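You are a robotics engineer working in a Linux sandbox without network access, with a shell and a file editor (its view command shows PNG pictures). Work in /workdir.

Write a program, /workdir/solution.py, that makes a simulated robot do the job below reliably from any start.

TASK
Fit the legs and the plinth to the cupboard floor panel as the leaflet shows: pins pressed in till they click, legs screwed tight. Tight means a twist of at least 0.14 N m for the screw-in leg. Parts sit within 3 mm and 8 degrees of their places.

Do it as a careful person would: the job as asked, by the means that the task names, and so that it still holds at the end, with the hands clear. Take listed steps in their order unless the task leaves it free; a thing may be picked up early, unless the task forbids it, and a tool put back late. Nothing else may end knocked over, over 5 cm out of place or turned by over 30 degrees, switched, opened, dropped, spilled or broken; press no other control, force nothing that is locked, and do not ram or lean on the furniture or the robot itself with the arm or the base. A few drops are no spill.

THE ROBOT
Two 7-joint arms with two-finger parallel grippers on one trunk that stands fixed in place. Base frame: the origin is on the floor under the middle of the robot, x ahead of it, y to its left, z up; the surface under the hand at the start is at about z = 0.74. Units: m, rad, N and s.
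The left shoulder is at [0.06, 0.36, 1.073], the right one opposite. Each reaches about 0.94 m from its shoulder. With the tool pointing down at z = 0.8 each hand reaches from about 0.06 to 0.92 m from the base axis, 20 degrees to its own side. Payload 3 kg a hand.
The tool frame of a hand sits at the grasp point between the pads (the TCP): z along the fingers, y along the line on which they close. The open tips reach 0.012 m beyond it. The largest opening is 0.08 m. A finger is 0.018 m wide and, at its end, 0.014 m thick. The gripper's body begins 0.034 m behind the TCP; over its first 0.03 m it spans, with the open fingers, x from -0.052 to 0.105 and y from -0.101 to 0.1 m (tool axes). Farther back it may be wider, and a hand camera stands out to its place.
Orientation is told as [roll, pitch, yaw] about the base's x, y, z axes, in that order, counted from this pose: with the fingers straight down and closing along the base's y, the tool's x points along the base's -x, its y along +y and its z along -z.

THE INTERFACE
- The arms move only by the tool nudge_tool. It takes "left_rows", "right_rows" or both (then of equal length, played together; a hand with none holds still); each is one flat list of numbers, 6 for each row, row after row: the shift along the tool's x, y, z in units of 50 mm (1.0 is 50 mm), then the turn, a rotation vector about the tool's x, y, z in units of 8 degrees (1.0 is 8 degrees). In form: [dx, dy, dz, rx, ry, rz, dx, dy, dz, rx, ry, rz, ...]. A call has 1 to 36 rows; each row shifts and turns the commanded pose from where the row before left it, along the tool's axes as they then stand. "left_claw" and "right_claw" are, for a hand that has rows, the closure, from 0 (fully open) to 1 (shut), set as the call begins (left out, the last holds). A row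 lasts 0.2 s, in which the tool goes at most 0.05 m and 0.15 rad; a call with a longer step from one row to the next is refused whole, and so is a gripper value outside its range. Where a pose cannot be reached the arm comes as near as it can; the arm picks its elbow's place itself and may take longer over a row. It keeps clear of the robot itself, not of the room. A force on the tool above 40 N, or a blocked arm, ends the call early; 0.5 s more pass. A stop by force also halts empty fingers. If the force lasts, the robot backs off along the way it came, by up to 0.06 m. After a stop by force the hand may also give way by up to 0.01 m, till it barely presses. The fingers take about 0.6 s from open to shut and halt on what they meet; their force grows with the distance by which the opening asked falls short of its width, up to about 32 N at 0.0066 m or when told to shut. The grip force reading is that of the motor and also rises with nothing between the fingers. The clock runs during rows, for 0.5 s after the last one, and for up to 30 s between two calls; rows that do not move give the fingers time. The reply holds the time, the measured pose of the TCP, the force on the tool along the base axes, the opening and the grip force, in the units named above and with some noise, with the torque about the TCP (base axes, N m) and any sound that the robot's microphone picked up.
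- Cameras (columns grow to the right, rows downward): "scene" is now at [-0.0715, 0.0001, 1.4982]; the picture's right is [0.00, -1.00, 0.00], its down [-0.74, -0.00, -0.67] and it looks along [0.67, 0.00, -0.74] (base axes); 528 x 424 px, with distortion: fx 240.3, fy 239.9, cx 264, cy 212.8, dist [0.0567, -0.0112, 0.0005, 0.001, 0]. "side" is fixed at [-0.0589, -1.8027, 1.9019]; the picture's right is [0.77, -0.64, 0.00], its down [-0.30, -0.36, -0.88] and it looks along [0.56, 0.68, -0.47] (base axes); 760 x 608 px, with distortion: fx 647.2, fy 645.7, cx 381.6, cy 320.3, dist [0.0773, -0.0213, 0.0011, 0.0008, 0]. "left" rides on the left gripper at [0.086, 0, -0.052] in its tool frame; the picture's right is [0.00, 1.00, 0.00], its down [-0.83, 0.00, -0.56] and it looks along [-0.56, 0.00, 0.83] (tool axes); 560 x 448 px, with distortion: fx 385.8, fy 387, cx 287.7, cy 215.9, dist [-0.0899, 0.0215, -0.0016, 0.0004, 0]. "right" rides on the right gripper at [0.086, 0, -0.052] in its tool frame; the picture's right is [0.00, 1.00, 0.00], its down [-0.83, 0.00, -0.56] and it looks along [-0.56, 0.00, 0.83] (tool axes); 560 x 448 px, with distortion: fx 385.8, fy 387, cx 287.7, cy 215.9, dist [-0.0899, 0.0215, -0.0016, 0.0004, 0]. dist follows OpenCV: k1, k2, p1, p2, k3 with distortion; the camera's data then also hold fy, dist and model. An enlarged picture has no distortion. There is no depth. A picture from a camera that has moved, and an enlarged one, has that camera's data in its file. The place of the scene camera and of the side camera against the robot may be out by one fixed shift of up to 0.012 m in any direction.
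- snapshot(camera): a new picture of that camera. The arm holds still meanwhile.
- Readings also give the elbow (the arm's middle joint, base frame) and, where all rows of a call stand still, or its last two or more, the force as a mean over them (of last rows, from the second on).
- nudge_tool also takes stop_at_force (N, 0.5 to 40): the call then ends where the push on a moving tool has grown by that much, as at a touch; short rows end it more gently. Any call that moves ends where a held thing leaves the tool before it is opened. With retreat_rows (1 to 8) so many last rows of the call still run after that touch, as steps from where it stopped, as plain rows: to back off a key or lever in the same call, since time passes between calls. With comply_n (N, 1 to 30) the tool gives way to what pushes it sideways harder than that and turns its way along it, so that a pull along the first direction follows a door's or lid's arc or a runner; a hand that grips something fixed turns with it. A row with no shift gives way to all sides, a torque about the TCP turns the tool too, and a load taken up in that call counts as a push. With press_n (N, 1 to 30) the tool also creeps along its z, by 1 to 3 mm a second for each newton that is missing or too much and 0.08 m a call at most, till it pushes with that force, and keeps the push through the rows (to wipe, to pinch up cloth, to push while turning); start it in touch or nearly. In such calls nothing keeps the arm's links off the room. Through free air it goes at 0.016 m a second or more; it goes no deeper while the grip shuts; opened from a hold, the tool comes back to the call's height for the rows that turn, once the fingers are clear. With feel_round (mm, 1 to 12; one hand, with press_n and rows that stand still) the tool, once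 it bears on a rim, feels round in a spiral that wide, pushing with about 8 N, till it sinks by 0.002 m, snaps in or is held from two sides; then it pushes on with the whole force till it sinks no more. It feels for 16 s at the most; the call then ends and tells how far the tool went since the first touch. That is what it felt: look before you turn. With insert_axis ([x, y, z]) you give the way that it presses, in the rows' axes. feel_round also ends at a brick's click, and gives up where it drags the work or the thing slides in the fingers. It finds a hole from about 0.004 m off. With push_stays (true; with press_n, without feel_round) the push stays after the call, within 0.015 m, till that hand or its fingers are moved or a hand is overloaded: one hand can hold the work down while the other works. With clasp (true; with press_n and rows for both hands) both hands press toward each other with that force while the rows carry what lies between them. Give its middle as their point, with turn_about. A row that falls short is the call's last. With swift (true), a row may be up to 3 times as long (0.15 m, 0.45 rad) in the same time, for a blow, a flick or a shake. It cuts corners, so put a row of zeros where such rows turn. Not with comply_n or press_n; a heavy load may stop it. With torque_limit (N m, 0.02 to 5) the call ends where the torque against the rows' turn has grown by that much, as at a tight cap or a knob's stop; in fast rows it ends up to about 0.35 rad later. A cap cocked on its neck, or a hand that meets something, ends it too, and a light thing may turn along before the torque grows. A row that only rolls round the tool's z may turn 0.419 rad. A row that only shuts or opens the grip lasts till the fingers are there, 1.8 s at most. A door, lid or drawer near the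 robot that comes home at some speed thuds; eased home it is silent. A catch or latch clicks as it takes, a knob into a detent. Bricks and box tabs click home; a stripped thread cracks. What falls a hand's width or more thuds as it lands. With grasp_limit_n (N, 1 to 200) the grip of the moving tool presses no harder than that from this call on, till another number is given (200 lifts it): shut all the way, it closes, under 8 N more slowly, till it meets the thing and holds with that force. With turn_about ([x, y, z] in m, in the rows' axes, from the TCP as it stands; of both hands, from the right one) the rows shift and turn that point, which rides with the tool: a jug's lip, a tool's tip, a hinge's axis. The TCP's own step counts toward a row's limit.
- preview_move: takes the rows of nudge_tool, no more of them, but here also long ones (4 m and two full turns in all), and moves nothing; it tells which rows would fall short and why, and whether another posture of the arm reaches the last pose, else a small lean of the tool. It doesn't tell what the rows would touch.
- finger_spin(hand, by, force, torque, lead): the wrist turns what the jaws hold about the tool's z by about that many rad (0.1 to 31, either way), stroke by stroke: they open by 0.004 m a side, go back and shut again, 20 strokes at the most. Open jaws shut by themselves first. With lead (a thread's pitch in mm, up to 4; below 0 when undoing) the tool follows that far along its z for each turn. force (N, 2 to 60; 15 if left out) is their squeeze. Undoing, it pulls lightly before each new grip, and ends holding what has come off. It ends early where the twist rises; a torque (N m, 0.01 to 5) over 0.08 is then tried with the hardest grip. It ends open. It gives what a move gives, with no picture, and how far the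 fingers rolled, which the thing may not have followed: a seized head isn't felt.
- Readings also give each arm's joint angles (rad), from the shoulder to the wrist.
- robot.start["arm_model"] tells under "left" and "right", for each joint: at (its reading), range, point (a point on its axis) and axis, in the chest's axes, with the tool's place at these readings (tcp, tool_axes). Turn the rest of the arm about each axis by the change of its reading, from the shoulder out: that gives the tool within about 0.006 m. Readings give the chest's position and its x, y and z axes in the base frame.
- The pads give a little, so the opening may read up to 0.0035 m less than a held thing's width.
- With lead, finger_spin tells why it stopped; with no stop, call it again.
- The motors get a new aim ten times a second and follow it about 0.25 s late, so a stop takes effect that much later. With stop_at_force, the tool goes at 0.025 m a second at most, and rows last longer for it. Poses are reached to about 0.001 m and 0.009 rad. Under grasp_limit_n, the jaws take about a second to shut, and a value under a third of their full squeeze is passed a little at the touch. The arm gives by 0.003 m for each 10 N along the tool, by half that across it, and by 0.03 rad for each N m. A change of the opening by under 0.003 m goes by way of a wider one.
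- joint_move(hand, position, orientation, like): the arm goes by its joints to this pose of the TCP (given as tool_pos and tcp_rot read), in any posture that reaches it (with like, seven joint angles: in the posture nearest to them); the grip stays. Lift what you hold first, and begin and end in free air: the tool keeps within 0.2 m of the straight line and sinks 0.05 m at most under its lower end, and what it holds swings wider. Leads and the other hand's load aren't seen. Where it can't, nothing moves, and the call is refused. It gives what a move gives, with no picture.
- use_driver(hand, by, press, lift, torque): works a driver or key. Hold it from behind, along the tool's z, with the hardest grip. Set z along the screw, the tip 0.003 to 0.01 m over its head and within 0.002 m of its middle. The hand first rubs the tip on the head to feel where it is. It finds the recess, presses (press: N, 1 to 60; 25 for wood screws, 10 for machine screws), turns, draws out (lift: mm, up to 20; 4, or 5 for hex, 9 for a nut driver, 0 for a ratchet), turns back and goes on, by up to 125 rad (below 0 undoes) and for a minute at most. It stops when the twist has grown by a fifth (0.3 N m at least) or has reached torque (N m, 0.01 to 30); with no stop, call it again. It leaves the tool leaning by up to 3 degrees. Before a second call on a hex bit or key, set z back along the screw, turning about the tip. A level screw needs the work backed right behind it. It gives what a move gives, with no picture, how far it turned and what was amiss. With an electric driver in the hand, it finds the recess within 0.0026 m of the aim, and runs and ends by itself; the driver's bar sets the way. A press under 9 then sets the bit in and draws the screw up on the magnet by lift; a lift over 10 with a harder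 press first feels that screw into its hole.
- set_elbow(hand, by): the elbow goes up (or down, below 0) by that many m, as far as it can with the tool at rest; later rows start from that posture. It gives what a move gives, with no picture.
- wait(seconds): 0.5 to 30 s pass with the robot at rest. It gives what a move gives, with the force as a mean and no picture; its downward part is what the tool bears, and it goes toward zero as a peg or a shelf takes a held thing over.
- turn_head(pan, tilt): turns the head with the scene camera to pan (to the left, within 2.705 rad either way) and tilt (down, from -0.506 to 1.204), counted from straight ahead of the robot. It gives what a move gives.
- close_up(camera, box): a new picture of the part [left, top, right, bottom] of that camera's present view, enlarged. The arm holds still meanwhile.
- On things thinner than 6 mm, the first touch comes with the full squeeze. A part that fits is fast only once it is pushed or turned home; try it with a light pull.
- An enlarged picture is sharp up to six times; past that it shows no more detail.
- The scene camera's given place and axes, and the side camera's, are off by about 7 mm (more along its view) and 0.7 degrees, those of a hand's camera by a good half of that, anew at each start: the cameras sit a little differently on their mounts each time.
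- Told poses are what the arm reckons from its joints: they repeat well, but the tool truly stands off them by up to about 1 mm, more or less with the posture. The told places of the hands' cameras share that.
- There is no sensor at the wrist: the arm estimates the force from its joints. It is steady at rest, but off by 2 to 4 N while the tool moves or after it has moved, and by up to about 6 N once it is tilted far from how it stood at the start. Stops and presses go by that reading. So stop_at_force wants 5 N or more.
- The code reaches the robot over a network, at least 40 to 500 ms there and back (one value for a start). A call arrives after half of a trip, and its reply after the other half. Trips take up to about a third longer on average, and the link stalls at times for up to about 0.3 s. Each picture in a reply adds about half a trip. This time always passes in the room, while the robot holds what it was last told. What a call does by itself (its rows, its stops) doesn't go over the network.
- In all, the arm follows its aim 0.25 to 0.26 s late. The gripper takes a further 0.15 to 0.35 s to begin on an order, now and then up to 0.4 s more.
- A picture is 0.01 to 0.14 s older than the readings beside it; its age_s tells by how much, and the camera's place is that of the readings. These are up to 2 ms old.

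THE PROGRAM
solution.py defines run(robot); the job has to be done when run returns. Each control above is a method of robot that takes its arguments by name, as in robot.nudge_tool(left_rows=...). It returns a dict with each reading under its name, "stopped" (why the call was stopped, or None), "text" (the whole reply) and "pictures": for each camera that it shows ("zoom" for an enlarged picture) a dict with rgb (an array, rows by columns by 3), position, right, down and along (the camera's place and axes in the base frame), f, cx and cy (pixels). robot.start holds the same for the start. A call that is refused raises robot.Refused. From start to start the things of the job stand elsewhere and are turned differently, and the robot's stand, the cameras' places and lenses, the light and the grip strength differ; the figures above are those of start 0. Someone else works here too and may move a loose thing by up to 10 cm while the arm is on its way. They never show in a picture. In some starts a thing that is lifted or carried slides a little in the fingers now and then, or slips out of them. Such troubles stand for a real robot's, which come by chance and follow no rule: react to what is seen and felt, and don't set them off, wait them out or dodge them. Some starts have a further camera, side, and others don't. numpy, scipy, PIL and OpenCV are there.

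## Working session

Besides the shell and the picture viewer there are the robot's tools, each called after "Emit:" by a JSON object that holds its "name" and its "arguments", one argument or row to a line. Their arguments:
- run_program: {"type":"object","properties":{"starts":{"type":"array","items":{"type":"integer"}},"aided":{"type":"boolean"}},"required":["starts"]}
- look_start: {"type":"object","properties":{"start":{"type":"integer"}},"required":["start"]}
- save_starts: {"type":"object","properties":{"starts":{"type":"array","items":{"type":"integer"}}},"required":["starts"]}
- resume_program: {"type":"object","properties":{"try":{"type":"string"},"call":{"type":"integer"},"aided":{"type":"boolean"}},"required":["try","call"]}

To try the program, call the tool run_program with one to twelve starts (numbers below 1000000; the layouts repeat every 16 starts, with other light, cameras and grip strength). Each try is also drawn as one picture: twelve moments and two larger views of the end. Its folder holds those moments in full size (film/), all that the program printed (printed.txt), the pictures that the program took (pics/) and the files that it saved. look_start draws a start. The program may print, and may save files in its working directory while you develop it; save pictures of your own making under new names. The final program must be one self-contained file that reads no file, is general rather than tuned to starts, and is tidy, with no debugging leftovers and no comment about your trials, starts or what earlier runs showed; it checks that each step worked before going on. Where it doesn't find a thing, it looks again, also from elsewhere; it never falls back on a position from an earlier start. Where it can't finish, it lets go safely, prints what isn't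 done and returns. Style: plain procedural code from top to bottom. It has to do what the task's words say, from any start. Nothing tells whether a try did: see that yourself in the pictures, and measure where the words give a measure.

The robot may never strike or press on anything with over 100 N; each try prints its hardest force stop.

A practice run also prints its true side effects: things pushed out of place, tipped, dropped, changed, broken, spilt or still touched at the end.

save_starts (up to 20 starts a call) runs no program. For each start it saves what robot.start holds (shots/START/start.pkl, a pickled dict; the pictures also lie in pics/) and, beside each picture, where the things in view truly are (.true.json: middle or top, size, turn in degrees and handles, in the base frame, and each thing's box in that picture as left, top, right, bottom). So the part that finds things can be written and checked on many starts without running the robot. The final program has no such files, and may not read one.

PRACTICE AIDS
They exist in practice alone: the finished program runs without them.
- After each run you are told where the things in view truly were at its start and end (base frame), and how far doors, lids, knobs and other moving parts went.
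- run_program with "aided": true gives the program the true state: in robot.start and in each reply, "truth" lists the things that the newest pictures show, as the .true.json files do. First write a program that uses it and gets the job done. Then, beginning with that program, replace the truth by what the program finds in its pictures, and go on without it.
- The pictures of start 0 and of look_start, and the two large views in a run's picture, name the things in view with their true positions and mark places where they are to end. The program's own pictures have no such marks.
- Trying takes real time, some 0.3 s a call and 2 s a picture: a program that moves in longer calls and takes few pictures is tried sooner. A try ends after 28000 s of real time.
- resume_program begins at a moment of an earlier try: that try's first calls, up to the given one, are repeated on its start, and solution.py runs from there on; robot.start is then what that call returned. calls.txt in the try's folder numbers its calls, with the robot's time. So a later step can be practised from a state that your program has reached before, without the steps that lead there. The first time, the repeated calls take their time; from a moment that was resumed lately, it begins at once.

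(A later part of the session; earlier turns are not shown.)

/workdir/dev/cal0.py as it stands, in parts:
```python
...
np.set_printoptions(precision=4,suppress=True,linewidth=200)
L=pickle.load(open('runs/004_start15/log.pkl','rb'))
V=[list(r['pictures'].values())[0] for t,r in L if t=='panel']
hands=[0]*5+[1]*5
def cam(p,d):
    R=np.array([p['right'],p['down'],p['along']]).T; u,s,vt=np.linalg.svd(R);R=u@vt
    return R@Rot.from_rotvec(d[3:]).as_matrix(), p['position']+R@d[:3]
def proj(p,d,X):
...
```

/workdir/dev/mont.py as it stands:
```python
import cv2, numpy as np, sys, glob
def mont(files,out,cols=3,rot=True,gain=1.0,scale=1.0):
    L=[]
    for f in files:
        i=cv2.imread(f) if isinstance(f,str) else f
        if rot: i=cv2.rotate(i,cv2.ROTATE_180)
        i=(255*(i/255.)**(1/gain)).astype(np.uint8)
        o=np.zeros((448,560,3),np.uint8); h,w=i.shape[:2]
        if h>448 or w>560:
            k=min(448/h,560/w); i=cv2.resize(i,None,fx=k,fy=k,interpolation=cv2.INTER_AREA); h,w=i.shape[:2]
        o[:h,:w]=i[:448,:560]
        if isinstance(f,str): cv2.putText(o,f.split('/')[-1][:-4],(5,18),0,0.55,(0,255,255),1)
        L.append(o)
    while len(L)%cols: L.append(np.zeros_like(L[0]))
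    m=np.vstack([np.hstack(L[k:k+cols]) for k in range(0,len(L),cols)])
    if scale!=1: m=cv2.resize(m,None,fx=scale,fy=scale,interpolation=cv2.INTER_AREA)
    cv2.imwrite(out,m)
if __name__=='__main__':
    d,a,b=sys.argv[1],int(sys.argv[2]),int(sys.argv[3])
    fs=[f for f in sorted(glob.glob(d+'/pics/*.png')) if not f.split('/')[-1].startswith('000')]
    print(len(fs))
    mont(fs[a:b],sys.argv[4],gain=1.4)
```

```bash
mkdir -p /workdir/src; cd /workdir; cat > src/a_head.py <<'E'
"""Fit sockets, pins, ring clips, legs and the plinth to the cupboard floor panel, in the leaflet's order."""
from types import SimpleNamespace as Record

import cv2
import numpy as np
from scipy import ndimage
from scipy.spatial.transform import Rotation

MM = 0.001
DEG = np.pi / 180
HANDS = ("left", "right")
UP = np.array([0.0, 0.0, 1.0])


# ---------------------------------------------------------------- poses (4 x 4 matrices)

def pose(place=(0, 0, 0), axes=None):
    T = np.eye(4)
    T[:3, 3] = place
    if axes is not None:
        T[:3, :3] = axes
    return T


def turn(axis, angle):
    """A pose that turns about the x (0), y (1) or z (2) axis."""
    T = np.eye(4)
    i, j = (axis + 1) % 3, (axis + 2) % 3
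    T[i, i] = T[j, j] = np.cos(angle)
    T[j, i] = np.sin(angle)
    T[i, j] = -T[j, i]
    return T


def step_pose(d):
    """The pose of a small step: three shifts and a rotation vector."""
    return pose(d[:3], cv2.Rodrigues(np.array(d[3:6], float))[0])


def pose_step(T):
    return np.r_[T[:3, 3], Rotation.from_matrix(T[:3, :3]).as_rotvec()]


def inverse(T):
    return pose(-T[:3, 3] @ T[:3, :3], T[:3, :3].T)


def carry(T, points):
    return np.asarray(points) @ T[:3, :3].T + T[:3, 3]


def shifted(T, by):
    return pose(T[:3, 3] + by, T[:3, :3])


def unit(v):
    return v / np.maximum(np.linalg.norm(v, axis=-1, keepdims=True), 1e-12)


def angle_between(a, b):
    return float(np.arccos(np.clip(unit(a) @ unit(b), -1, 1)))


def wrapped(angle):
    return (angle + np.pi) % (2 * np.pi) - np.pi


def heading(T):
    return float(np.arctan2(T[1, 0], T[0, 0]))


E
cat > src/b_shape.py <<'E'
# ---------------------------------------------------------------- shapes, built of rods and blocks (given in mm)

def rod(radius, z0, z1, x=0.0, y=0.0, top_radius=None):
    r1 = radius if top_radius is None else top_radius
    r = max(radius, r1)
    return Record(round=True, r0=radius * MM, r1=r1 * MM, axis=np.array([x, y]) * MM,
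                  lo=np.array([x - r, y - r, z0]) * MM, hi=np.array([x + r, y + r, z1]) * MM)


def block(x0, x1, y0, y1, z0, z1):
    return Record(round=False, lo=np.array([x0, y0, z0]) * MM, hi=np.array([x1, y1, z1]) * MM)


def solid_gap(s, p):
    """How far the points lie outside one rod or block (below 0: inside), never overrated."""
    if not s.round:
        return np.maximum(s.lo - p, p - s.hi).max(axis=-1)
    z = p[..., 2]
    radius = s.r0 + (s.r1 - s.r0) * np.clip((z - s.lo[2]) / (s.hi[2] - s.lo[2]), 0, 1)
    aside = np.hypot(p[..., 0] - s.axis[0], p[..., 1] - s.axis[1]) - radius
    return np.maximum(aside, np.maximum(s.lo[2] - z, z - s.hi[2]))


def shape_gap(shape, p):
    gap = np.min([solid_gap(s, p) for s in shape.solids], axis=0)
    for c in shape.cuts:
        gap = np.maximum(gap, -solid_gap(c, p))
    return gap


def spread(a, b, spacing):
    n = max(int(round((b - a) / spacing)), 1)
    return a + (np.arange(n) + 0.5) * (b - a) / n


def solid_edges(s, spacing):
    """Points on the edges of one rod or block, and the edges' directions."""
    points, ways = [], []
    if s.round:
        for r, z in ((s.r0, s.lo[2]), (s.r1, s.hi[2])):
            a = spread(0, 2 * np.pi, min(spacing / r, 0.3))
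            points.append(np.c_[s.axis[0] + r * np.cos(a), s.axis[1] + r * np.sin(a), 0 * a + z])
            ways.append(np.c_[-np.sin(a), np.cos(a), 0 * a])
    else:
        for k in range(3):
            along = spread(s.lo[k], s.hi[k], spacing)
            for u in (s.lo, s.hi):
                for v in (s.lo, s.hi):
                    p = np.zeros((len(along), 3))
                    p[:, k], p[:, (k + 1) % 3], p[:, (k + 2) % 3] = along, u[(k + 1) % 3], v[(k + 2) % 3]
                    points.append(p)
                    ways.append(np.tile(np.eye(3)[k], (len(along), 1)))
    return np.vstack(points), np.vstack(ways)


def solid_skin(s, spacing):
    """Points all over the surface of one rod or block."""
    ticks = [np.linspace(a, b, int(np.ceil((b - a) / spacing)) + 1) for a, b in zip(s.lo, s.hi)]
    if s.round:
        rings = [(s.r0 + (s.r1 - s.r0) * (z - s.lo[2]) / (s.hi[2] - s.lo[2]), z) for z in ticks[2]]
        rings += [(r, z) for rim, z in (rings[0], rings[-1]) for r in np.arange(spacing / 3, rim, spacing)]
        circles = [(r, z, spread(0, 2 * np.pi, spacing / r)) for r, z in rings]
        return np.vstack([np.c_[s.axis[0] + r * np.cos(a), s.axis[1] + r * np.sin(a), 0 * a + z]
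                          for r, z, a in circles])
    faces = [[t[[0, -1]] if i == k else t for i, t in enumerate(ticks)] for k in range(3)]
    return np.vstack([np.stack(np.meshgrid(*face), -1).reshape(-1, 3) for face in faces])


def make_shape(solids, cuts=(), edge_spacing=2.0, skin_spacing=1.5):
    """A shape with its true edges (creases of the whole body) and a cloud of surface points."""
    shape = Record(solids=list(solids), cuts=list(cuts), spacing=edge_spacing * MM)
    every = shape.solids + shape.cuts
    points, ways = (np.vstack(a) for a in zip(*[solid_edges(s, shape.spacing) for s in every]))
    across = unit(np.cross(ways, [0.37, 0.55, 0.75]))
    a = spread(0, 2 * np.pi, np.pi / 16)[:, None, None]
    ring = points + 0.25 * MM * (np.cos(a) * across + np.sin(a) * np.cross(ways, across))
    filled = (shape_gap(shape, ring) < 0).mean(axis=0)
    crease = (abs(filled - 0.5) > 0.08) & (filled > 0.1) & (filled < 0.9)
    shape.edges, shape.ways, shape.convex = points[crease], ways[crease], filled[crease] < 0.5
    skin = np.vstack([solid_skin(s, skin_spacing * MM) for s in every])
    shape.skin = skin[abs(shape_gap(shape, skin)) < 0.05 * MM]
    shape.lo, shape.hi = shape.skin.min(axis=0), shape.skin.max(axis=0)
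    shape.middle = (shape.lo + shape.hi) / 2
    shape.radius = np.linalg.norm(shape.skin - shape.middle, axis=1).max()
    return shape


def ray_span(s, start, way):
    """Where rays enter and leave one rod or block."""
    way = np.where(abs(way) < 1e-9, 1e-9, way)
    a, b = (s.lo - start) / way, (s.hi - start) / way
    enter, leave = np.minimum(a, b).max(axis=1), np.maximum(a, b).min(axis=1)
    if s.round:
        off, flat = start[:, :2] - s.axis, way[:, :2]
        square, mixed = (flat ** 2).sum(axis=1), (off * flat).sum(axis=1)
        root = np.sqrt(np.maximum(mixed ** 2 - square * ((off ** 2).sum(axis=1) - min(s.r0, s.r1) ** 2), 0))
        enter, leave = np.maximum(enter, (-mixed - root) / square), np.minimum(leave, (root - mixed) / square)
    return enter, leave


def hidden_by(shape, points, eye, least=0.6 * MM):
    """Which points the shape hides from the eye; all in the shape's frame."""
    reach = np.linalg.norm(eye - points, axis=1)
    way = (eye - points) / reach[:, None]
    cuts = [ray_span(c, points, way) for c in shape.cuts]
    hidden = np.zeros(len(points), bool)
    for s in shape.solids:
        enter, leave = ray_span(s, points, way)
        enter, leave = np.maximum(enter, 0), np.minimum(leave, reach)
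        through = leave - enter
        for a, b in cuts:
            through -= np.maximum(np.minimum(leave, b) - np.maximum(enter, a), 0)
        hidden |= through > least
    return hidden


def visible_edges(shape, eye):
    """The creases and the rods' outlines that an eye sees: points and directions, in the shape's frame."""
    points, ways = [shape.edges], [shape.ways]
    for s in shape.solids:
        if s.round and s.hi[2] - s.lo[2] > 3 * MM:
            off, slope = eye[:2] - s.axis, (s.r1 - s.r0) / (s.hi[2] - s.lo[2])
            cosine = (s.r0 + slope * (eye[2] - s.lo[2])) / max(np.hypot(*off), 1e-9)
            if abs(cosine) < 0.95:
                z = spread(s.lo[2], s.hi[2], shape.spacing / 2)
                r = s.r0 + slope * (z - s.lo[2])
                for a in np.arctan2(off[1], off[0]) + np.array([-1, 1]) * np.arccos(cosine):
                    p = np.c_[s.axis[0] + r * np.cos(a), s.axis[1] + r * np.sin(a), z]
                    p = p[abs(shape_gap(shape, p)) < 0.05 * MM]
                    points.append(p)
                    ways.append(np.tile(unit(np.array([slope * np.cos(a), slope * np.sin(a), 1])), (len(p), 1)))
    points, ways = np.vstack(points), np.vstack(ways)
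    seen = ~hidden_by(shape, points, eye) & (abs((unit(eye - points) * ways).sum(axis=1)) < 0.95)
    return points[seen], ways[seen]


E
cat > src/d_edge.py <<'E'
# ---------------------------------------------------------------- fitting a shape to the edges in pictures

def camera_pose(view):
    return view.told @ view.mount


def to_pixels(view, q):
    """Pixels of points that are given in the camera's frame."""
    return view.f * q[..., :2] / np.maximum(q[..., 2:], 0.01) + view.centre


def project(view, points):
    return to_pixels(view, carry(inverse(camera_pose(view)), points))


def in_frame(view, uv, border=2):
    rows, columns = view.rgb.shape[:2]
    return (uv[..., 0] > border) & (uv[..., 0] < columns - 1 - border) & \
           (uv[..., 1] > border) & (uv[..., 1] < rows - 1 - border)


def sample(image, uv):
    uv = uv.astype(np.float32)
    return cv2.remap(image, uv[..., 0], uv[..., 1], cv2.INTER_LINEAR, borderMode=cv2.BORDER_REPLICATE)


def match_edges(shape, T, view, reach, screens):
    """For each edge point that the view should show, the three best steps in colour across the edge."""
    camera = camera_pose(view)
    seen_as = inverse(camera) @ T
    points, ways = visible_edges(shape, inverse(seen_as)[:3, 3])
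    keep = in_frame(view, to_pixels(view, carry(seen_as, points)), 4)
    for screen, at in list(screens) + view.fingers:
        local = inverse(at)
        keep &= ~hidden_by(screen, carry(local @ T, points), carry(local, camera[:3, 3]))
    if keep.sum() < 6:
        return None
    points, ways = points[keep], ways[keep]
    q = carry(seen_as, points)
    uv = to_pixels(view, q)
    along = unit(to_pixels(view, carry(seen_as, points + 0.1 * MM * ways)) - uv)
    normal = np.c_[-along[:, 1], along[:, 0]]
    pixel = float(np.median(q[:, 2])) / view.f
    pitch = max(reach / pixel / 14, 0.7)
    count = max(int(reach / pixel / pitch), 3) + 2
    offsets = np.arange(-count, count + 1) * pitch
    line = uv[:, None] + offsets[None, :, None] * normal[:, None]
    breadth = min(0.6 * MM / pixel, 4.0)
    profile = np.mean([sample(view.tones, line + k * breadth * along[:, None]) for k in (-1, -0.5, 0, 0.5, 1)], axis=0)
    change = np.linalg.norm(profile[:, 2:] - profile[:, :-2], axis=2)
    before, here, after = change[:, :-2], change[:, 1:-1], change[:, 2:]
    peaks = np.where((here >= before) & (here > after), here, 0)
    best = np.argsort(-peaks, axis=1)[:, :3]
    a, b, c, height = (np.take_along_axis(m, best, axis=1) for m in (before, here, after, peaks))
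    where = offsets[2:-2][best] + pitch * np.clip(0.5 * (a - c) / np.minimum(a - 2 * b + c, -1e-9), -0.5, 0.5)
    floor = 2.5 * np.percentile(change, 30) + 0.01
    strength = np.clip(height / floor - 0.8, 0, None)
    return Record(view=view, points=points, normal=normal, pixel=pixel, strength=strength / (1 + strength),
                  target=(uv * normal).sum(axis=1)[:, None] + where)


def edge_terms(match, T, width):
    """Weights, misfits (pixels) and their slopes for a step of the thing and for a step of the camera."""
    view = match.view
    seen_as = inverse(camera_pose(view)) @ T
    q = carry(seen_as, match.points)
    misfit = (to_pixels(view, q) * match.normal).sum(axis=1)[:, None] - match.target
    scale = max(width / match.pixel, 0.7)
    belief = match.strength * np.exp(-0.5 * (misfit / scale) ** 2)
    total = belief.sum(axis=1)
    weight = total / (total + 0.15) * match.strength.max(axis=1) / (1 + (0.15 * MM / match.pixel) ** 2)
    slope = view.f / q[:, 2:] * np.c_[match.normal, -(match.normal * q[:, :2]).sum(axis=1) / q[:, 2]]
    own = slope @ seen_as[:3, :3]
    return Record(weight=weight, misfit=(belief * misfit).sum(axis=1) / (total + 1e-12), support=belief.max(axis=1),
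                  by_thing=np.c_[own, np.cross(match.points, own)], by_camera=-np.c_[slope, np.cross(q, slope)])


def fit_pose(shape, T, views, reaches=(4, 2.5, 1.5, 1, 0.7), screens=(), sure=None):
    """Move the pose till the shape's edges lie on those in the views. Gives the pose and the share of edges met.

    reaches: how far (mm) each round looks for edges. screens: shapes that may stand in front.
    sure: the spread (m, rad) of the given pose along its six ways, where something is known about it.
    """
    given, matches = T, []
    stiffness = np.zeros(6) if sure is None else 4 / np.asarray(sure) ** 2
    damping = 1 / np.r_[[10 * MM] * 3, [0.3] * 3] ** 2
    for reach in reaches:
        matches = [m for m in (match_edges(shape, T, v, reach * MM, screens) for v in views) if m]
        if not matches:
            return T, 0.0
        for width in (0.6, 0.45, 0.3):
            normal, right = np.diag(stiffness + damping), stiffness * pose_step(inverse(given) @ T)
            for t in (edge_terms(m, T, width * reach * MM) for m in matches):
                normal += t.by_thing.T * t.weight @ t.by_thing
                right += t.by_thing.T * t.weight @ t.misfit
            T = T @ step_pose(-np.linalg.solve(normal, right))
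    support = np.concatenate([edge_terms(m, T, 0.4 * MM).support for m in matches])
    return T, float(np.minimum(support / 0.5, 1).mean())


E
cat > dev/common.py <<'E'
import sys,pickle,glob,json,time,os
import numpy as np, cv2
np.set_printoptions(precision=4,suppress=True,linewidth=200)
sys.path.insert(0,'/workdir/dev')
from mont import mont
def load(names):
    g={}
    exec(compile(''.join(open(f'/workdir/src/{n}.py').read() for n in names),'sol','exec'),g)
    return g
E
cat > dev/meas.py <<'E'
from common import *
globals().update(load(['a_head','b_shape','d_edge']))
from scipy.optimize import least_squares
def mkview(p,mount):
    R=np.array([p['right'],p['down'],p['along']]).T; u,s,vt=np.linalg.svd(R);R=u@vt
    tones=cv2.GaussianBlur(np.log(p['rgb'].astype(np.float32)+25),(0,0),0.8)
    return Record(rgb=p['rgb'],tones=tones,f=p['f'],centre=np.array([p['cx'],p['cy']]),told=pose(p['position'],R),mount=mount,fingers=[])
def draw(v,shape,T,im=None,col=(0,255,0),screens=()):
    if im is None: im=(255*(v.rgb[:,:,::-1]/255.)**0.65).astype(np.uint8).copy()
    eye=carry(inverse(T),camera_pose(v)[:3,3])
    p,w=visible_edges(shape,eye)
    for u in project(v,carry(T,p)):
        if abs(u).max()<3000: cv2.circle(im,(int(round(u[0]*16)),int(round(u[1]*16))),12,col,-1,cv2.LINE_AA,4)
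    return im
def fitdims(build,dims,free,Ts,viewsets,rounds=(2.5,1.5,1,0.7,0.7),screens=(),fixT=False):
    dims=dict(dims)
    for reach in rounds:
        sh=build(dims)
        n=len(free);N=n+6*len(Ts)
        H=np.diag([1/2.0**2]*n+([1e12]*6 if fixT else [1/0.01**2]*3+[1/0.3**2]*3)*len(Ts));b=np.zeros(N)
        alt=[]
        for k in free:
            d=dict(dims);d[k]+=0.05;alt.append(build(d))
        from scipy.spatial import cKDTree
        for i,(T,vs) in enumerate(zip(Ts,viewsets)):
            for v in vs:
                m=match_edges(sh,T,v,reach*MM,screens)
                if not m: continue
                t=edge_terms(m,T,0.4*reach*MM)
                J=np.zeros((len(m.points),N));J[:,n+6*i:n+6*i+6]=t.by_thing
                eye=carry(inverse(T),camera_pose(v)[:3,3])
                for j,a in enumerate(alt):
                    p,w=visible_edges(a,eye);dd,ii=cKDTree(p).query(m.points)
                    d=p[ii]-m.points; d-=w[ii]*(d*w[ii]).sum(1)[:,None]; d[np.linalg.norm(d,axis=1)>0.11*MM]=0
                    J[:,j]=(t.by_thing[:,:3]*d).sum(1)/0.05
                H+=J.T*t.weight@J;b+=J.T*t.weight@t.misfit
        x=-np.linalg.solve(H,b)
        for j,k in enumerate(free): dims[k]+=x[j]
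        Ts=[T@step_pose(x[n+6*i:n+6*i+6]) for i,T in enumerate(Ts)]
    sd=np.sqrt(np.diag(np.linalg.inv(H)))
    print({k:(round(float(dims[k]),2),round(float(sd[j]),2)) for j,k in enumerate(free)})
    return dims,Ts
def calib(shape,T,views,rounds=(8,5,3,2,1.5,1,1)):
    for reach in rounds:
        ms=[m for m in (match_edges(shape,T,v,reach*MM,()) for v in views) if m]
        for width in (0.6,0.45,0.3):
            H=np.diag([1e4]*3+[10]*3+[1e4]*3+[1e2]*3).astype(float);b=np.zeros(12)
            for m in ms:
                t=edge_terms(m,T,width*reach*MM);J=np.c_[t.by_thing,t.by_camera]
                H+=J.T*t.weight@J;b+=J.T*t.weight@t.misfit
            x=-np.linalg.solve(H,b);T=T@step_pose(x[:6]);views[0].mount[:]=views[0].mount@step_pose(x[6:])
    print('sd',np.sqrt(np.diag(np.linalg.inv(H)))*1000)
    return T
def panel(d):
    holes=[rod(r,-14,1,x,s*d['hy']) for s in(-1,1) for x,r in((-d['bx'],d['br']),(d['bx'],d['br']),(-d['sx'],d['sr']),(d['sx'],d['sr']))]
    return make_shape([block(d['x0'],d['x1'],-d['w'],d['w'],-d['t'],0)],holes,edge_spacing=6,skin_spacing=20)
if __name__=='__main__':
    L=pickle.load(open('runs/004_start15/log.pkl','rb'))
    P=[list(r['pictures'].values())[0] for t,r in L if t=='panel']
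    M=[np.eye(4),np.eye(4)]
    V=[mkview(p,M[i//5]) for i,p in enumerate(P)]
    d=dict(hy=104,bx=61,sx=24,br=7,sr=4,x0=-128,x1=102,w=150,t=18)
    Ts=[pose([0.589,-0.0155,0.758]),pose([0.5905,-0.0225,0.758])]
    for it in range(3):
        for k in (0,1):
            Ts[k]=calib(panel(d),Ts[k],V[5*k:5*k+5],rounds=(8,5,3,2,1.5,1,1) if it==0 else (2,1,1))
            print(pose_step(Ts[k])*1000,pose_step(M[k])*1000)
        d,Ts=fitdims(panel,d,list(d),Ts,[V[:5],V[5:]],rounds=(8,5,3,2,1) if it==0 else (2,1,1))
    for i,v in enumerate(V):
        T,q=fit_pose(panel(d),Ts[i//5],[v],(2,1,1)); print(i,pose_step(inverse(Ts[i//5])@T)*1000,q)
    mont([draw(v,panel(d),Ts[i//5]) for i,v in enumerate(V)][:6],'v/a.png')
    pickle.dump((M,Ts,d),open('dev/cal15.pkl','wb'))
E
time PYTHONPATH=dev python3 dev/meas.py
```

```text
Traceback (most recent call last):
  File "/workdir/dev/meas.py", line 1, in <module>
    from common import *
  File "/workdir/dev/common.py", line 2, in <module>
    import numpy as np, cv2
ModuleNotFoundError: No module named 'cv2'

real	0m0.127s
user	0m0.122s
sys	0m0.030s
```

View /workdir/v/a.png

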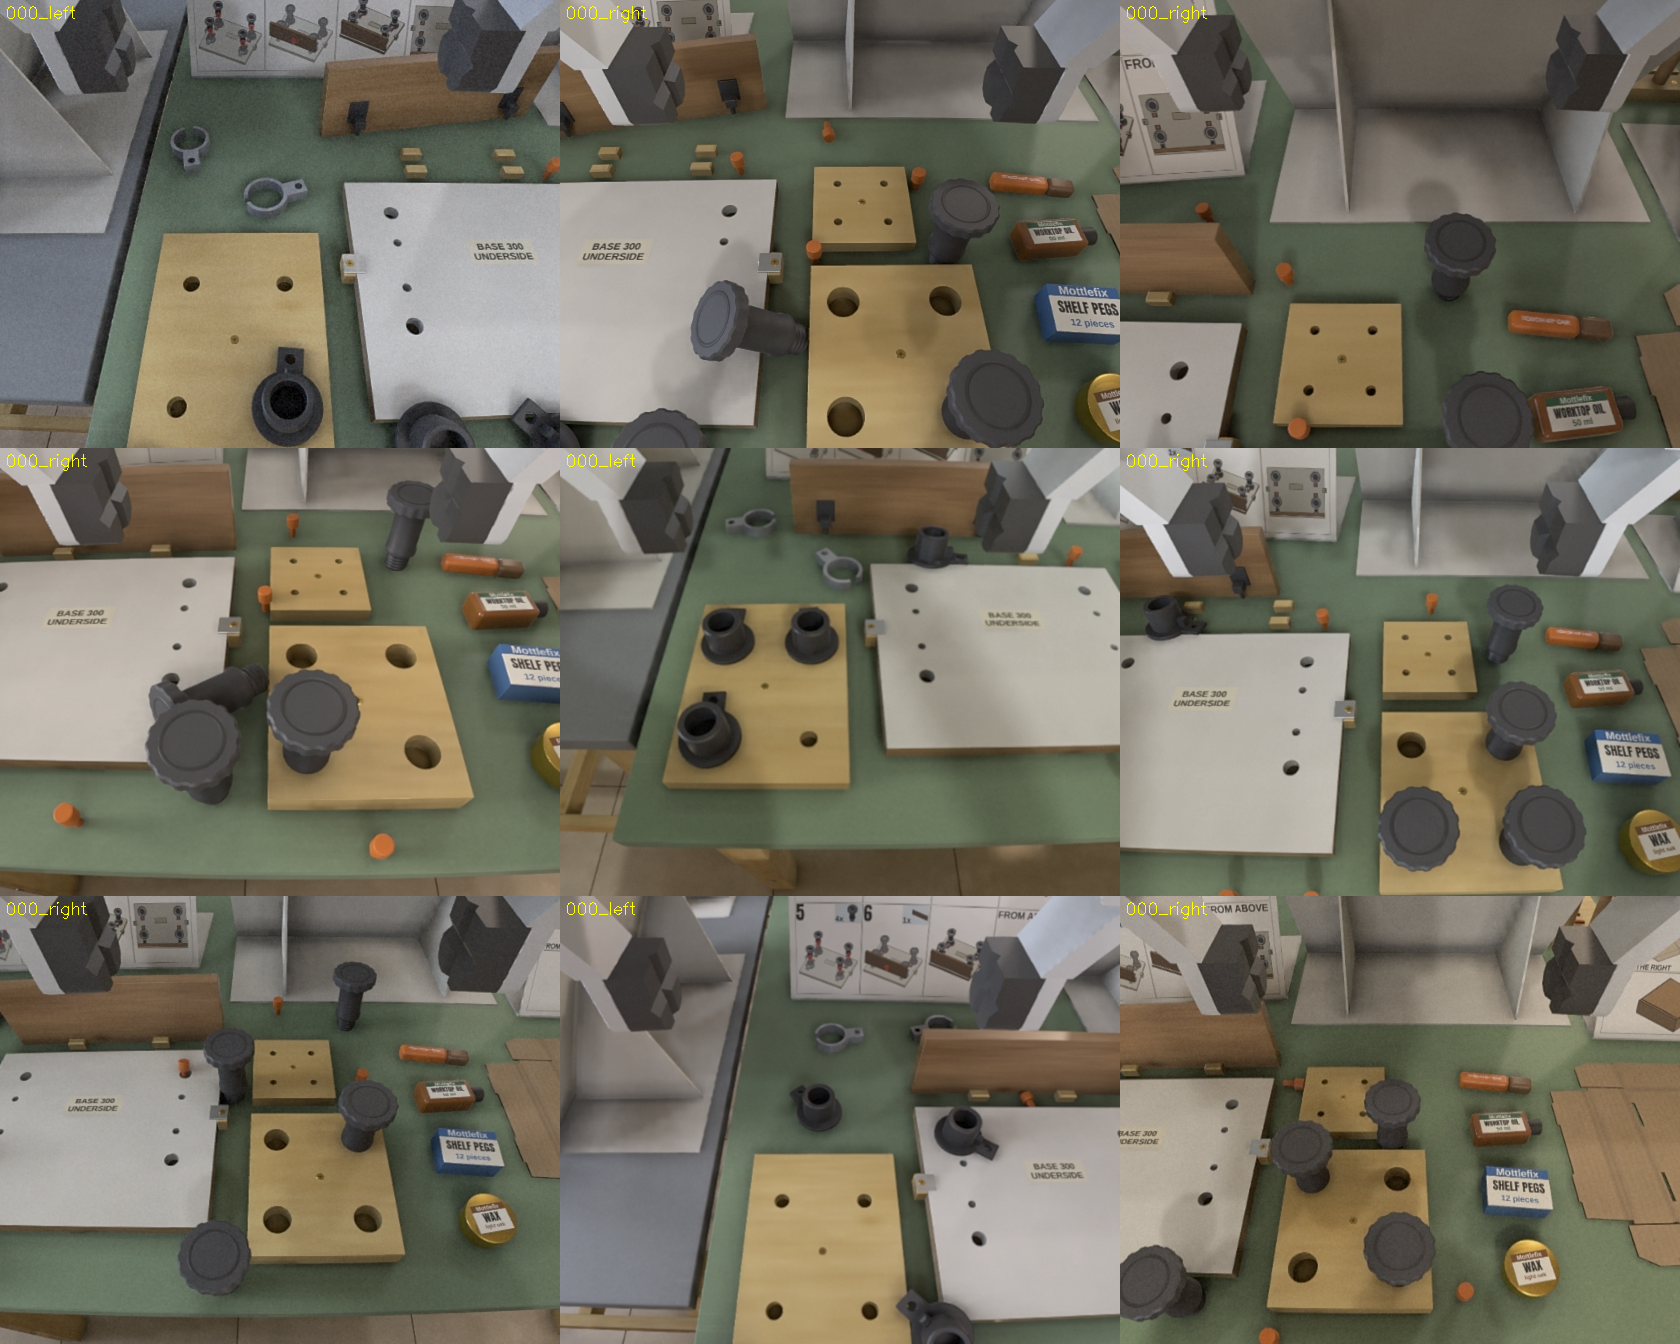

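```bash
cd /workdir; time python3 dev/meas.py
```

```text
sd [0.088  0.1234 0.3938 1.7474 2.2044 5.4051 0.807  0.667  0.3876 1.4786 2.0435 5.3698]
[590.3183 -17.2068 763.5877   3.9012  46.2291  -2.3815] [-4.2488 -0.5071  4.5836 -9.4187  2.6358 -2.5079]
sd [0.0832 0.0773 0.3466 1.1645 1.3539 2.9871 0.5185 0.5211 0.3597 1.1044 1.2357 2.9872]
[593.3785 -20.3793 757.9014  -1.254    0.3702  -3.9894] [ 1.4321 -0.523   1.1042 -3.8132  2.2896  0.6911]
{'hy': (104.78, 0.07), 'bx': (60.96, 0.11), 'sx': (24.46, 0.12), 'br': (7.58, 0.08), 'sr': (4.05, 0.08), 'x0': (-129.33, 0.17), 'x1': (102.55, 0.1), 'w': (149.54, 0.08), 't': (18.0, 2.0)}
sd [0.0895 0.114  0.4    1.4977 2.1629 4.4089 0.7428 0.626  0.397  1.3817 1.8445 4.3499]
[589.9546 -16.0018 761.2624   0.9686  24.1697   2.5311] [-1.6007  1.2665  3.9276 -5.5081 -3.8979 -9.5439]
sd [0.0742 0.0703 0.3299 1.0746 1.2785 2.8788 0.4782 0.4913 0.3418 1.045  1.1503 2.8611]
[592.3002 -20.5026 758.1734   0.2275  -0.4085  -4.8232] [ 1.6832 -1.4579  2.1173 -5.8597  1.527   2.4346]
{'hy': (104.85, 0.07), 'bx': (61.31, 0.09), 'sx': (24.51, 0.1), 'br': (7.86, 0.07), 'sr': (4.2, 0.07), 'x0': (-129.67, 0.15), 'x1': (102.98, 0.08), 'w': (149.37, 0.07), 't': (18.0, 2.0)}
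sd [0.0816 0.1105 0.3786 1.4755 1.6645 3.7852 0.6061 0.5698 0.3842 1.2471 1.4904 3.7716]
[589.3776 -15.5878 759.7003  -1.826    6.4275   1.158 ] [-0.1142  4.2866  4.7276  1.3336 -7.5457 -9.5598]
sd [0.0726 0.07   0.3362 1.0488 1.2903 2.984  0.4793 0.4885 0.3481 1.041  1.1545 2.9533]
[592.05   -20.4377 758.3835  -0.3398   1.9031  -5.2691] [ 1.5426 -0.8063  1.9746 -4.4883  1.9594  2.4791]
{'hy': (104.85, 0.07), 'bx': (61.36, 0.09), 'sx': (24.5, 0.11), 'br': (7.89, 0.07), 'sr': (4.22, 0.07), 'x0': (-129.69, 0.14), 'x1': (103.04, 0.09), 'w': (149.37, 0.08), 't': (18.0, 2.0)}
0 [  2.5816  -1.4146  -6.4479 -16.4473  14.2968  -4.7072] 0.6544456305996328
1 [ -1.8528  -0.0894   0.3504   3.5732 -13.5712   5.2213] 0.6604677386372917
2 [-0.0459 -0.9893 -0.0476  6.2499 -1.5712 -0.9488] 0.6830902734919471
3 [ 1.8308 -0.1176  0.2596 -3.527  46.2344  0.499 ] 0.6466687380272853
4 [-0.1035 -0.1938  0.7106  3.3771 -4.4591 -0.1252] 0.7397430633074873
5 [-0.2337  0.3259  0.1051 -3.8133 -2.1585 -0.1901] 0.7659241183669869
6 [-0.0531  0.1564 -0.1646 -0.2055  1.2101 -0.8704] 0.916374801818017
7 [ 0.3498  0.0174 -0.2715 -0.805  -2.5977 -1.6614] 0.7239354052203747
8 [ 0.051  -0.1462  0.0397  0.1243 -0.7458  0.1442] 0.7510612438494082
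9 [-0.0937 -0.1021  0.6335  3.6011 -0.0135  0.4671] 0.7620012769561733
real	0m3.070s
user	0m3.023s
sys	0m0.157s
```

```bash
cd /workdir; python3 - <<'E'
import re
s=open('dev/meas.py').read()
s=s.replace("    for it in range(3):\n        for k in (0,1):","""    d=dict(hy=104.8,bx=61.3,sx=24.5,br=7.7,sr=4.2,x0=-129.7,x1=103,w=149.5,t=18)
    holes=np.array([[x,y,0] for y in(-104.8,104.8) for x in(-61.3,-24.5,24.5,61.3)])*MM
    for k in (0,1):
        C=[]
        for v in V[5*k:5*k+5]:
            g=cv2.cvtColor(v.rgb,cv2.COLOR_RGB2GRAY)
            m=(g<0.8*np.percentile(g,80)).astype(np.uint8)
            n,lab,st,ce=cv2.connectedComponentsWithStats(m)
            ce=ce[[i for i in range(1,n) if 40<st[i,4]<700 and st[i,4]>0.6*st[i,2]*st[i,3]]]
            for X,u in zip(holes,project(v,carry(Ts[k],holes))):
                e=np.linalg.norm(ce-u,axis=1)
                if e.min()<25: C.append((v,X,ce[e.argmin()]))
        def res(x):
            M[k][:]=step_pose(x[6:]);T=Ts[k]@step_pose(x[:6])
            return np.r_[np.concatenate([project(v,carry(T,X))-u for v,X,u in C]),x[6:9]/0.005,x[9:]/0.01]
        r=least_squares(res,np.zeros(12),loss='soft_l1');res(r.x);Ts[k]=Ts[k]@step_pose(r.x[:6]);print(len(C),r.x*1000,np.abs(r.fun).mean())
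    for it in range(3):
        for k in (0,1):""").replace("rounds=(8,5,3,2,1.5,1,1) if it==0 else (2,1,1))","rounds=(3,2,1.5,1))").replace("rounds=(8,5,3,2,1) if it==0 else (2,1,1))","rounds=(3,2,1.5,1))")
open('dev/meas.py','w').write(s)
E
time python3 dev/meas.py
```

```text
40 [ 2.3712 -3.8431  1.2646  0.2748 -0.6222 -8.774   0.0414  2.2082 -6.9064 -3.1123 -8.3711  0.413 ] 0.2528820262871579
40 [ 1.4666  2.2465 -0.245   1.5079 -0.2434 -3.591   1.1806 -0.4749  1.2136 -3.5234  2.9768  1.1789] 0.2608190586297174
sd [0.074  0.0711 0.3327 1.0846 1.3065 2.9415 0.4964 0.4998 0.3434 1.0524 1.1857 2.9196]
[591.5771 -19.5112 760.1346  -0.801    2.3494 -10.5223] [ 0.0123  2.5253 -6.4941 -2.7393 -8.3491  1.9292]
sd [0.0727 0.0698 0.3331 1.051  1.2909 2.9493 0.4774 0.4891 0.3449 1.0423 1.1494 2.9216]
[592.0535 -20.4454 758.3754  -0.1477   1.5475  -5.2547] [ 1.5528 -0.9977  1.7938 -4.9096  1.9358  2.5798]
{'hy': (104.76, 0.05), 'bx': (61.27, 0.07), 'sx': (24.39, 0.09), 'br': (7.92, 0.06), 'sr': (4.24, 0.06), 'x0': (-130.03, 1.18), 'x1': (103.29, 0.07), 'w': (149.55, 0.06), 't': (18.0, 2.0)}
sd [0.0741 0.0712 0.3358 1.0896 1.3175 3.0112 0.5002 0.5032 0.3467 1.0609 1.1951 2.9889]
[591.4339 -19.5445 760.0761  -0.2758   2.7498 -10.875 ] [ 0.0181  2.936  -6.6415 -1.8695 -8.4206  2.6079]
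sd [0.0724 0.0699 0.3338 1.049  1.2926 2.9769 0.4799 0.4895 0.3457 1.0426 1.1546 2.9467]
[591.9328 -20.4129 758.3478  -0.588    2.1578  -5.0355] [ 1.518  -0.5351  1.6141 -3.9312  2.0727  2.1039]
{'hy': (104.75, 0.05), 'bx': (61.28, 0.07), 'sx': (24.4, 0.09), 'br': (7.93, 0.06), 'sr': (4.25, 0.06), 'x0': (-130.37, 1.05), 'x1': (103.32, 0.07), 'w': (149.57, 0.06), 't': (18.0, 2.0)}
sd [0.0745 0.0718 0.3431 1.0941 1.3296 3.0768 0.5073 0.507  0.354  1.0685 1.2137 3.0508]
[591.4277 -19.5479 760.0808  -0.2841   2.7813 -10.8976] [-0.0011  2.9845 -6.6888 -1.7703 -8.3772  2.6354]
sd [0.0728 0.0705 0.3408 1.0532 1.296  3.0147 0.4867 0.4918 0.3524 1.0452 1.1734 2.9806]
[591.9297 -20.4123 758.3189  -0.6812   2.2923  -4.7006] [ 1.4807 -0.4898  1.5958 -3.8071  2.189   1.7125]
{'hy': (104.76, 0.05), 'bx': (61.28, 0.07), 'sx': (24.41, 0.09), 'br': (7.94, 0.06), 'sr': (4.25, 0.06), 'x0': (-130.52, 1.07), 'x1': (103.33, 0.08), 'w': (149.58, 0.06), 't': (18.0, 2.0)}
0 [-0.137   0.2565  0.0248 -2.9872 -0.8598  0.1275] 0.8273007284102787
1 [-0.2449 -0.0346  0.0444  1.2398  0.6866 -0.0144] 0.9021651366932618
2 [-0.0557 -0.1795  0.1375  0.3947 -2.3405 -0.4427] 0.7477874144493408
3 [ 0.1198 -0.1903 -0.0427 -0.4334  0.5296  0.7114] 0.7366860004864078
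4 [ 0.0078  0.2087  0.2148 -1.903   0.029   0.2733] 0.7564877587647579
5 [-0.2109  0.3302  0.1231 -3.5107 -1.6071 -0.0837] 0.9179320508991324
6 [-0.0149  0.1198 -0.1377  0.1637  1.6093 -0.6506] 0.9096531700631225
7 [ 0.3221 -0.0763 -0.2987  0.4111 -1.9112 -0.4937] 0.7247875109232442
8 [ 0.068  -0.1043  0.0191 -0.4955 -0.0009 -0.523 ] 0.7460749041518419
9 [-0.1257 -0.0585  0.3903  1.5863  0.0933  0.3126] 0.766137232284071
real	0m3.574s
user	0m3.650s
sys	0m0.103s
```

```bash
cd /workdir; cat > dev/meas2.py <<'E'
from meas import *
M,Tp,d=pickle.load(open('dev/cal15.pkl','rb'))
L=pickle.load(open('runs/003_start15/log.pkl','rb'))
V=[(t,mkview(list(r['pictures'].values())[0],M[0 if i<11 else 1])) for i,(t,r) in enumerate(L)]
print([(i,t) for i,(t,v) in enumerate(V)])
V=[v for t,v in V]
def socket(d):
    return make_shape([rod(d['fr'],0,d['ft']),rod(d['br'],d['ft']-1,d['h']-d['ch']),rod(d['br'],d['h']-d['ch'],d['h'],top_radius=d['tr']),rod(7,-12,1),block(20,d['tx'],-d['tw'],d['tw'],0,d['ft']),block(17,d['kx'],-d['kw'],d['kw'],1,d['kh'])],[rod(d['ir'],8,40),rod(d['pr'],-1,7,d['px'])])
def clip(d):
    return make_shape([rod(d['R'],0,d['h']),block(-d['tx'],-21,-d['tw'],d['tw'],0,d['h'])],[rod(d['r'],-1,20),rod(d['pr'],-1,20,-d['px']),block(15,30,-d['g'],d['g'],-1,20)])
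def pin(d):
    return make_shape([rod(d['R'],0,d['h']),rod(d['r'],-d['l'],1)],edge_spacing=1)
def leg(d):
    return make_shape([rod(d['kr'],d['kz'],d['h']),rod(d['sr'],d['c1']-1,d['kz']+1),rod(d['cr'],0,d['c1']),rod(d['tr'],-d['l'],1)],[rod(d['gr'],d['h']-0.6,d['h']+1)])
ims=[]
ds=dict(fr=28,ft=5,br=19,h=33,ch=1.5,tr=17.5,tx=47,tw=10,kx=25,kw=4,kh=17,ir=13.5,pr=4.2,px=37)
a=(-20+90)*DEG
T=pose(np.array([0.668,0.307,0.754])-0.0095*np.array([np.cos(a),np.sin(a),0]))@turn(2,a)
vs=[V[2],V[4],V[7]]
T,q=fit_pose(socket(ds),T,vs);print(q,pose_step(T))
ds,(T,)=fitdims(socket,ds,list(ds),[T],[vs],rounds=(2,1.5,1,1,.7,.7));print(pose_step(T))
ims+=[draw(v,socket(ds),T) for v in vs]
dc=dict(R=23.5,r=19.5,h=14,tx=46,tw=9,pr=4,px=37,g=5)
Ts=[]
for c,y,vs in(([0.776,0.267,0.742],-179,[V[3],V[5]]),([0.683,0.197,0.742],45,[V[6]])):
    a=(y+90)*DEG
    T=pose(np.array(c)+0.011*np.array([np.cos(a),np.sin(a),0]))@turn(2,a)
    T,q=fit_pose(clip(dc),T,vs);print(q,pose_step(T));Ts.append(T)
dc,Ts=fitdims(clip,dc,list(dc),Ts,[[V[3],V[5]],[V[6]]],rounds=(2,1.5,1,1,.7,.7));print(pose_step(Ts[0]))
ims+=[draw(V[3],clip(dc),Ts[0]),draw(V[5],clip(dc),Ts[0])]
dp=dict(R=7,h=13,r=3.7,l=15)
vs=[V[11],V[14]]
for v in V[10:]: v.mount=M[1]
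T,q=fit_pose(pin(dp),pose([0.74,-0.301,0.755]),vs);print(q,pose_step(T))
dp,(T,)=fitdims(pin,dp,['R','h','r','l'],[T],[vs],rounds=(2,1.5,1,1,.7,.7));print(pose_step(T))
ims+=[draw(v,pin(dp),T) for v in vs]
dl=dict(kr=27.5,kz=56,h=68,sr=16.5,c1=8,cr=18.5,tr=12,l=20,gr=19)
vs=[V[10],V[13]]
T,q=fit_pose(leg(dl),pose([0.613,-0.192,0.76]),vs);print(q,pose_step(T))
dl,(T,)=fitdims(leg,dl,list(dl),[T],[vs],rounds=(4,3,2,1.5,1,1,.7,.7));print(pose_step(T))
ims+=[draw(v,leg(dl),T) for v in vs]
mont(ims,'v/a.png')
E
time python3 dev/meas2.py
```

```text
[(0, 'panel'), (1, 'panel'), (2, 'sock'), (3, 'clip'), (4, 'sock'), (5, 'clip'), (6, 'clip'), (7, 'sock'), (8, 'clip'), (9, 'plinth'), (10, 'leg'), (11, 'pin'), (12, 'pin'), (13, 'leg'), (14, 'pin'), (15, 'plinth')]
0.7245788234962653 [0.6657 0.2988 0.7528 0.001  0.006  1.2429]
{'fr': (27.78, 0.03), 'ft': (4.3, 0.07), 'br': (19.12, 0.02), 'h': (33.52, 0.08), 'ch': (1.49, 0.07), 'tr': (18.07, 0.04), 'tx': (46.62, 0.08), 'tw': (10.83, 0.05), 'kx': (25.56, 0.11), 'kw': (4.62, 0.15), 'kh': (15.46, 0.17), 'ir': (13.88, 0.05), 'pr': (4.2, 2.0), 'px': (37.0, 2.0)}
[0.6657 0.2987 0.7523 0.0069 0.0067 1.2196]
0.8506125078999848 [ 0.7762  0.2557  0.7408  0.0007 -0.0141 -1.5647]
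0.853225929601717 [0.6739 0.2074 0.7423 0.0288 0.0084 2.3339]
{'R': (23.69, 0.04), 'r': (19.5, 2.0), 'h': (13.08, 0.13), 'tx': (45.99, 0.07), 'tw': (8.92, 0.05), 'pr': (4.0, 2.0), 'px': (37.0, 2.0), 'g': (5.0, 2.0)}
[ 0.7761  0.2557  0.7416 -0.0018 -0.004  -1.5623]
0.7500365197367478 [ 0.7427 -0.3022  0.7537 -0.0008 -0.0337 -0.5243]
{'R': (6.93, 0.03), 'h': (11.5, 0.11), 'r': (3.8, 0.03), 'l': (15.69, 0.28)}
[ 0.7404 -0.3015  0.7562 -0.0012 -0.0334 -0.5243]
0.3928544887840952 [ 0.614  -0.1919  0.7594 -0.0112  0.0256 -1.6531]
{'kr': (27.05, 0.05), 'kz': (53.63, 0.18), 'h': (64.78, 0.15), 'sr': (15.9, 0.03), 'c1': (0.66, 0.18), 'cr': (17.39, 0.07), 'tr': (10.37, 0.09), 'l': (22.62, 0.28), 'gr': (19.58, 0.1)}
[ 0.6117 -0.1923  0.7634 -0.0209  0.0266 -1.653 ]
real	0m3.760s
user	0m3.792s
sys	0m0.139s
```

```bash
cd /workdir; python3 - <<'E'
s=open('src/b_shape.py').read()
s=s.replace('''    shape = Record(solids=list(solids), cuts=list(cuts), spacing=edge_spacing * MM)
    every = shape.solids + shape.cuts
''','''    through = [Record(**{**vars(c), "lo": c.lo - 0.2 * MM * UP, "hi": c.hi + 0.2 * MM * UP}) for c in cuts]
    shape = Record(solids=list(solids), cuts=through, spacing=edge_spacing * MM)
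    every = list(solids) + list(cuts)
''')
open('src/b_shape.py','w').write(s)
s=open('dev/meas.py').read()
s=s.replace("rod(r,-14,1,x","rod(r,-18,0,x").replace("br=7.7,sr=4.2","br=7.2,sr=4.2")
open('dev/meas.py','w').write(s)
s=open('dev/meas2.py').read()
s=s.replace("[rod(d['ir'],8,40),rod(d['pr'],-1,7,d['px'])]","[rod(d['ir'],8,d['h']),rod(d['pr'],0,d['ft'],d['px'])]").replace("[rod(d['r'],-1,20),rod(d['pr'],-1,20,-d['px']),block(15,30,-d['g'],d['g'],-1,20)]","[rod(d['r'],0,d['h']),rod(d['pr'],0,d['h'],-d['px']),block(15,30,-d['g'],d['g'],0,d['h'])]").replace("d['h']-0.6,d['h']+1","d['h']-0.6,d['h']")
s=s.replace("dl=dict(kr=27.5,kz=56,h=68,sr=16.5,c1=8,cr=18.5,tr=12,l=20,gr=19)","dl=dict(kr=27.2,kz=58,h=68,sr=16,c1=6,cr=18,tr=11,l=20,gr=19.5)")
open('dev/meas2.py','w').write(s)
E
python3 dev/meas.py | tail -15; python3 dev/meas2.py
```

```text
sd [0.0459 0.0489 0.2328 0.873  1.0928 2.6761 0.4055 0.4096 0.2437 0.8822 1.0031 2.633 ]
[591.397  -19.4793 759.6364  -0.5145   2.1624 -10.3266] [-0.1159  1.9734 -6.3478 -3.6788 -8.0309  1.8438]
sd [0.0445 0.0476 0.229  0.818  1.0627 2.6232 0.3872 0.3946 0.2406 0.8601 0.9639 2.5733]
[591.9643 -20.3491 757.8894  -0.6875   2.1845  -2.6546] [ 1.2906 -1.0423  1.8838 -4.7381  2.7472 -0.0487]
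{'hy': (104.62, 0.03), 'bx': (61.39, 0.04), 'sx': (24.46, 0.04), 'br': (7.52, 0.03), 'sr': (3.88, 0.03), 'x0': (-127.24, 0.44), 'x1': (103.29, 0.06), 'w': (149.64, 0.05), 't': (18.0, 2.0)}
0 [-0.1653  0.3016  0.3207 -3.7598  0.7179  0.2326] 0.7199989673888566
1 [-0.0292 -0.0303 -0.1869  1.1245  0.4058  0.1405] 0.7955647918765646
2 [ 0.069  -0.319   0.1027  2.3895 -1.3848  0.3062] 0.7562510304063907
3 [ 0.1413 -0.0757  0.0422 -2.6321  0.4967  0.3369] 0.8104016397131044
4 [-0.0057  0.1027  0.458  -2.1717 -0.6715 -0.481 ] 0.7780716047996861
5 [-0.1794  0.3082  0.2864 -3.2856  0.7901 -0.273 ] 0.718286721775282
6 [-0.0029  0.2204 -0.2074 -1.4531  0.6171 -1.26  ] 0.800450654223999
7 [ 0.3125 -0.0219 -0.1671 -1.4586 -1.8941 -0.9719] 0.7959004051910537
8 [ 0.1196 -0.2125  0.1153  2.0179  0.8031  0.0463] 0.7513840170681516
9 [-0.1677 -0.0598  0.2913  0.3125 -1.2539  1.0343] 0.759012231895662
[(0, 'panel'), (1, 'panel'), (2, 'sock'), (3, 'clip'), (4, 'sock'), (5, 'clip'), (6, 'clip'), (7, 'sock'), (8, 'clip'), (9, 'plinth'), (10, 'leg'), (11, 'pin'), (12, 'pin'), (13, 'leg'), (14, 'pin'), (15, 'plinth')]
0.7359577503611254 [0.6652 0.2988 0.7524 0.0006 0.0051 1.2352]
{'fr': (27.73, 0.03), 'ft': (4.23, 0.07), 'br': (19.06, 0.02), 'h': (32.97, 0.07), 'ch': (0.97, 0.06), 'tr': (18.09, 0.04), 'tx': (46.5, 0.08), 'tw': (10.81, 0.05), 'kx': (25.55, 0.12), 'kw': (4.5, 0.15), 'kh': (15.33, 0.18), 'ir': (13.49, 0.02), 'pr': (4.48, 0.04), 'px': (36.94, 0.07)}
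[0.6651 0.2987 0.7523 0.0048 0.0037 1.219 ]
0.8092557481553486 [ 0.7758  0.2558  0.7405  0.0046 -0.0139 -1.5616]
0.8150589016821885 [ 0.6737  0.207   0.742  -0.0079  0.0217  2.3438]
{'R': (23.72, 0.04), 'r': (19.65, 0.03), 'h': (13.12, 0.1), 'tx': (45.96, 0.06), 'tw': (8.92, 0.05), 'pr': (4.25, 0.05), 'px': (37.95, 0.07), 'g': (5.14, 0.12)}
[ 0.7757  0.2558  0.7412 -0.0021  0.0009 -1.5591]
0.7474738290755195 [ 0.7431 -0.3021  0.7535  0.015  -0.018  -2.0547]
{'R': (6.93, 0.03), 'h': (11.51, 0.12), 'r': (3.8, 0.03), 'l': (16.15, 0.28)}
[ 0.7408 -0.3014  0.7561  0.0369 -0.0402 -2.0543]
0.5903479296709995 [ 0.6121 -0.1923  0.76    0.0059  0.0052  0.8849]
{'kr': (27.04, 0.04), 'kz': (55.02, 0.21), 'h': (65.76, 0.19), 'sr': (15.83, 0.03), 'c1': (1.7, 0.2), 'cr': (17.27, 0.07), 'tr': (10.38, 0.1), 'l': (21.02, 0.33), 'gr': (19.5, 0.06)}
[ 0.6103 -0.1924  0.7628  0.013   0.0265  0.8849]
```

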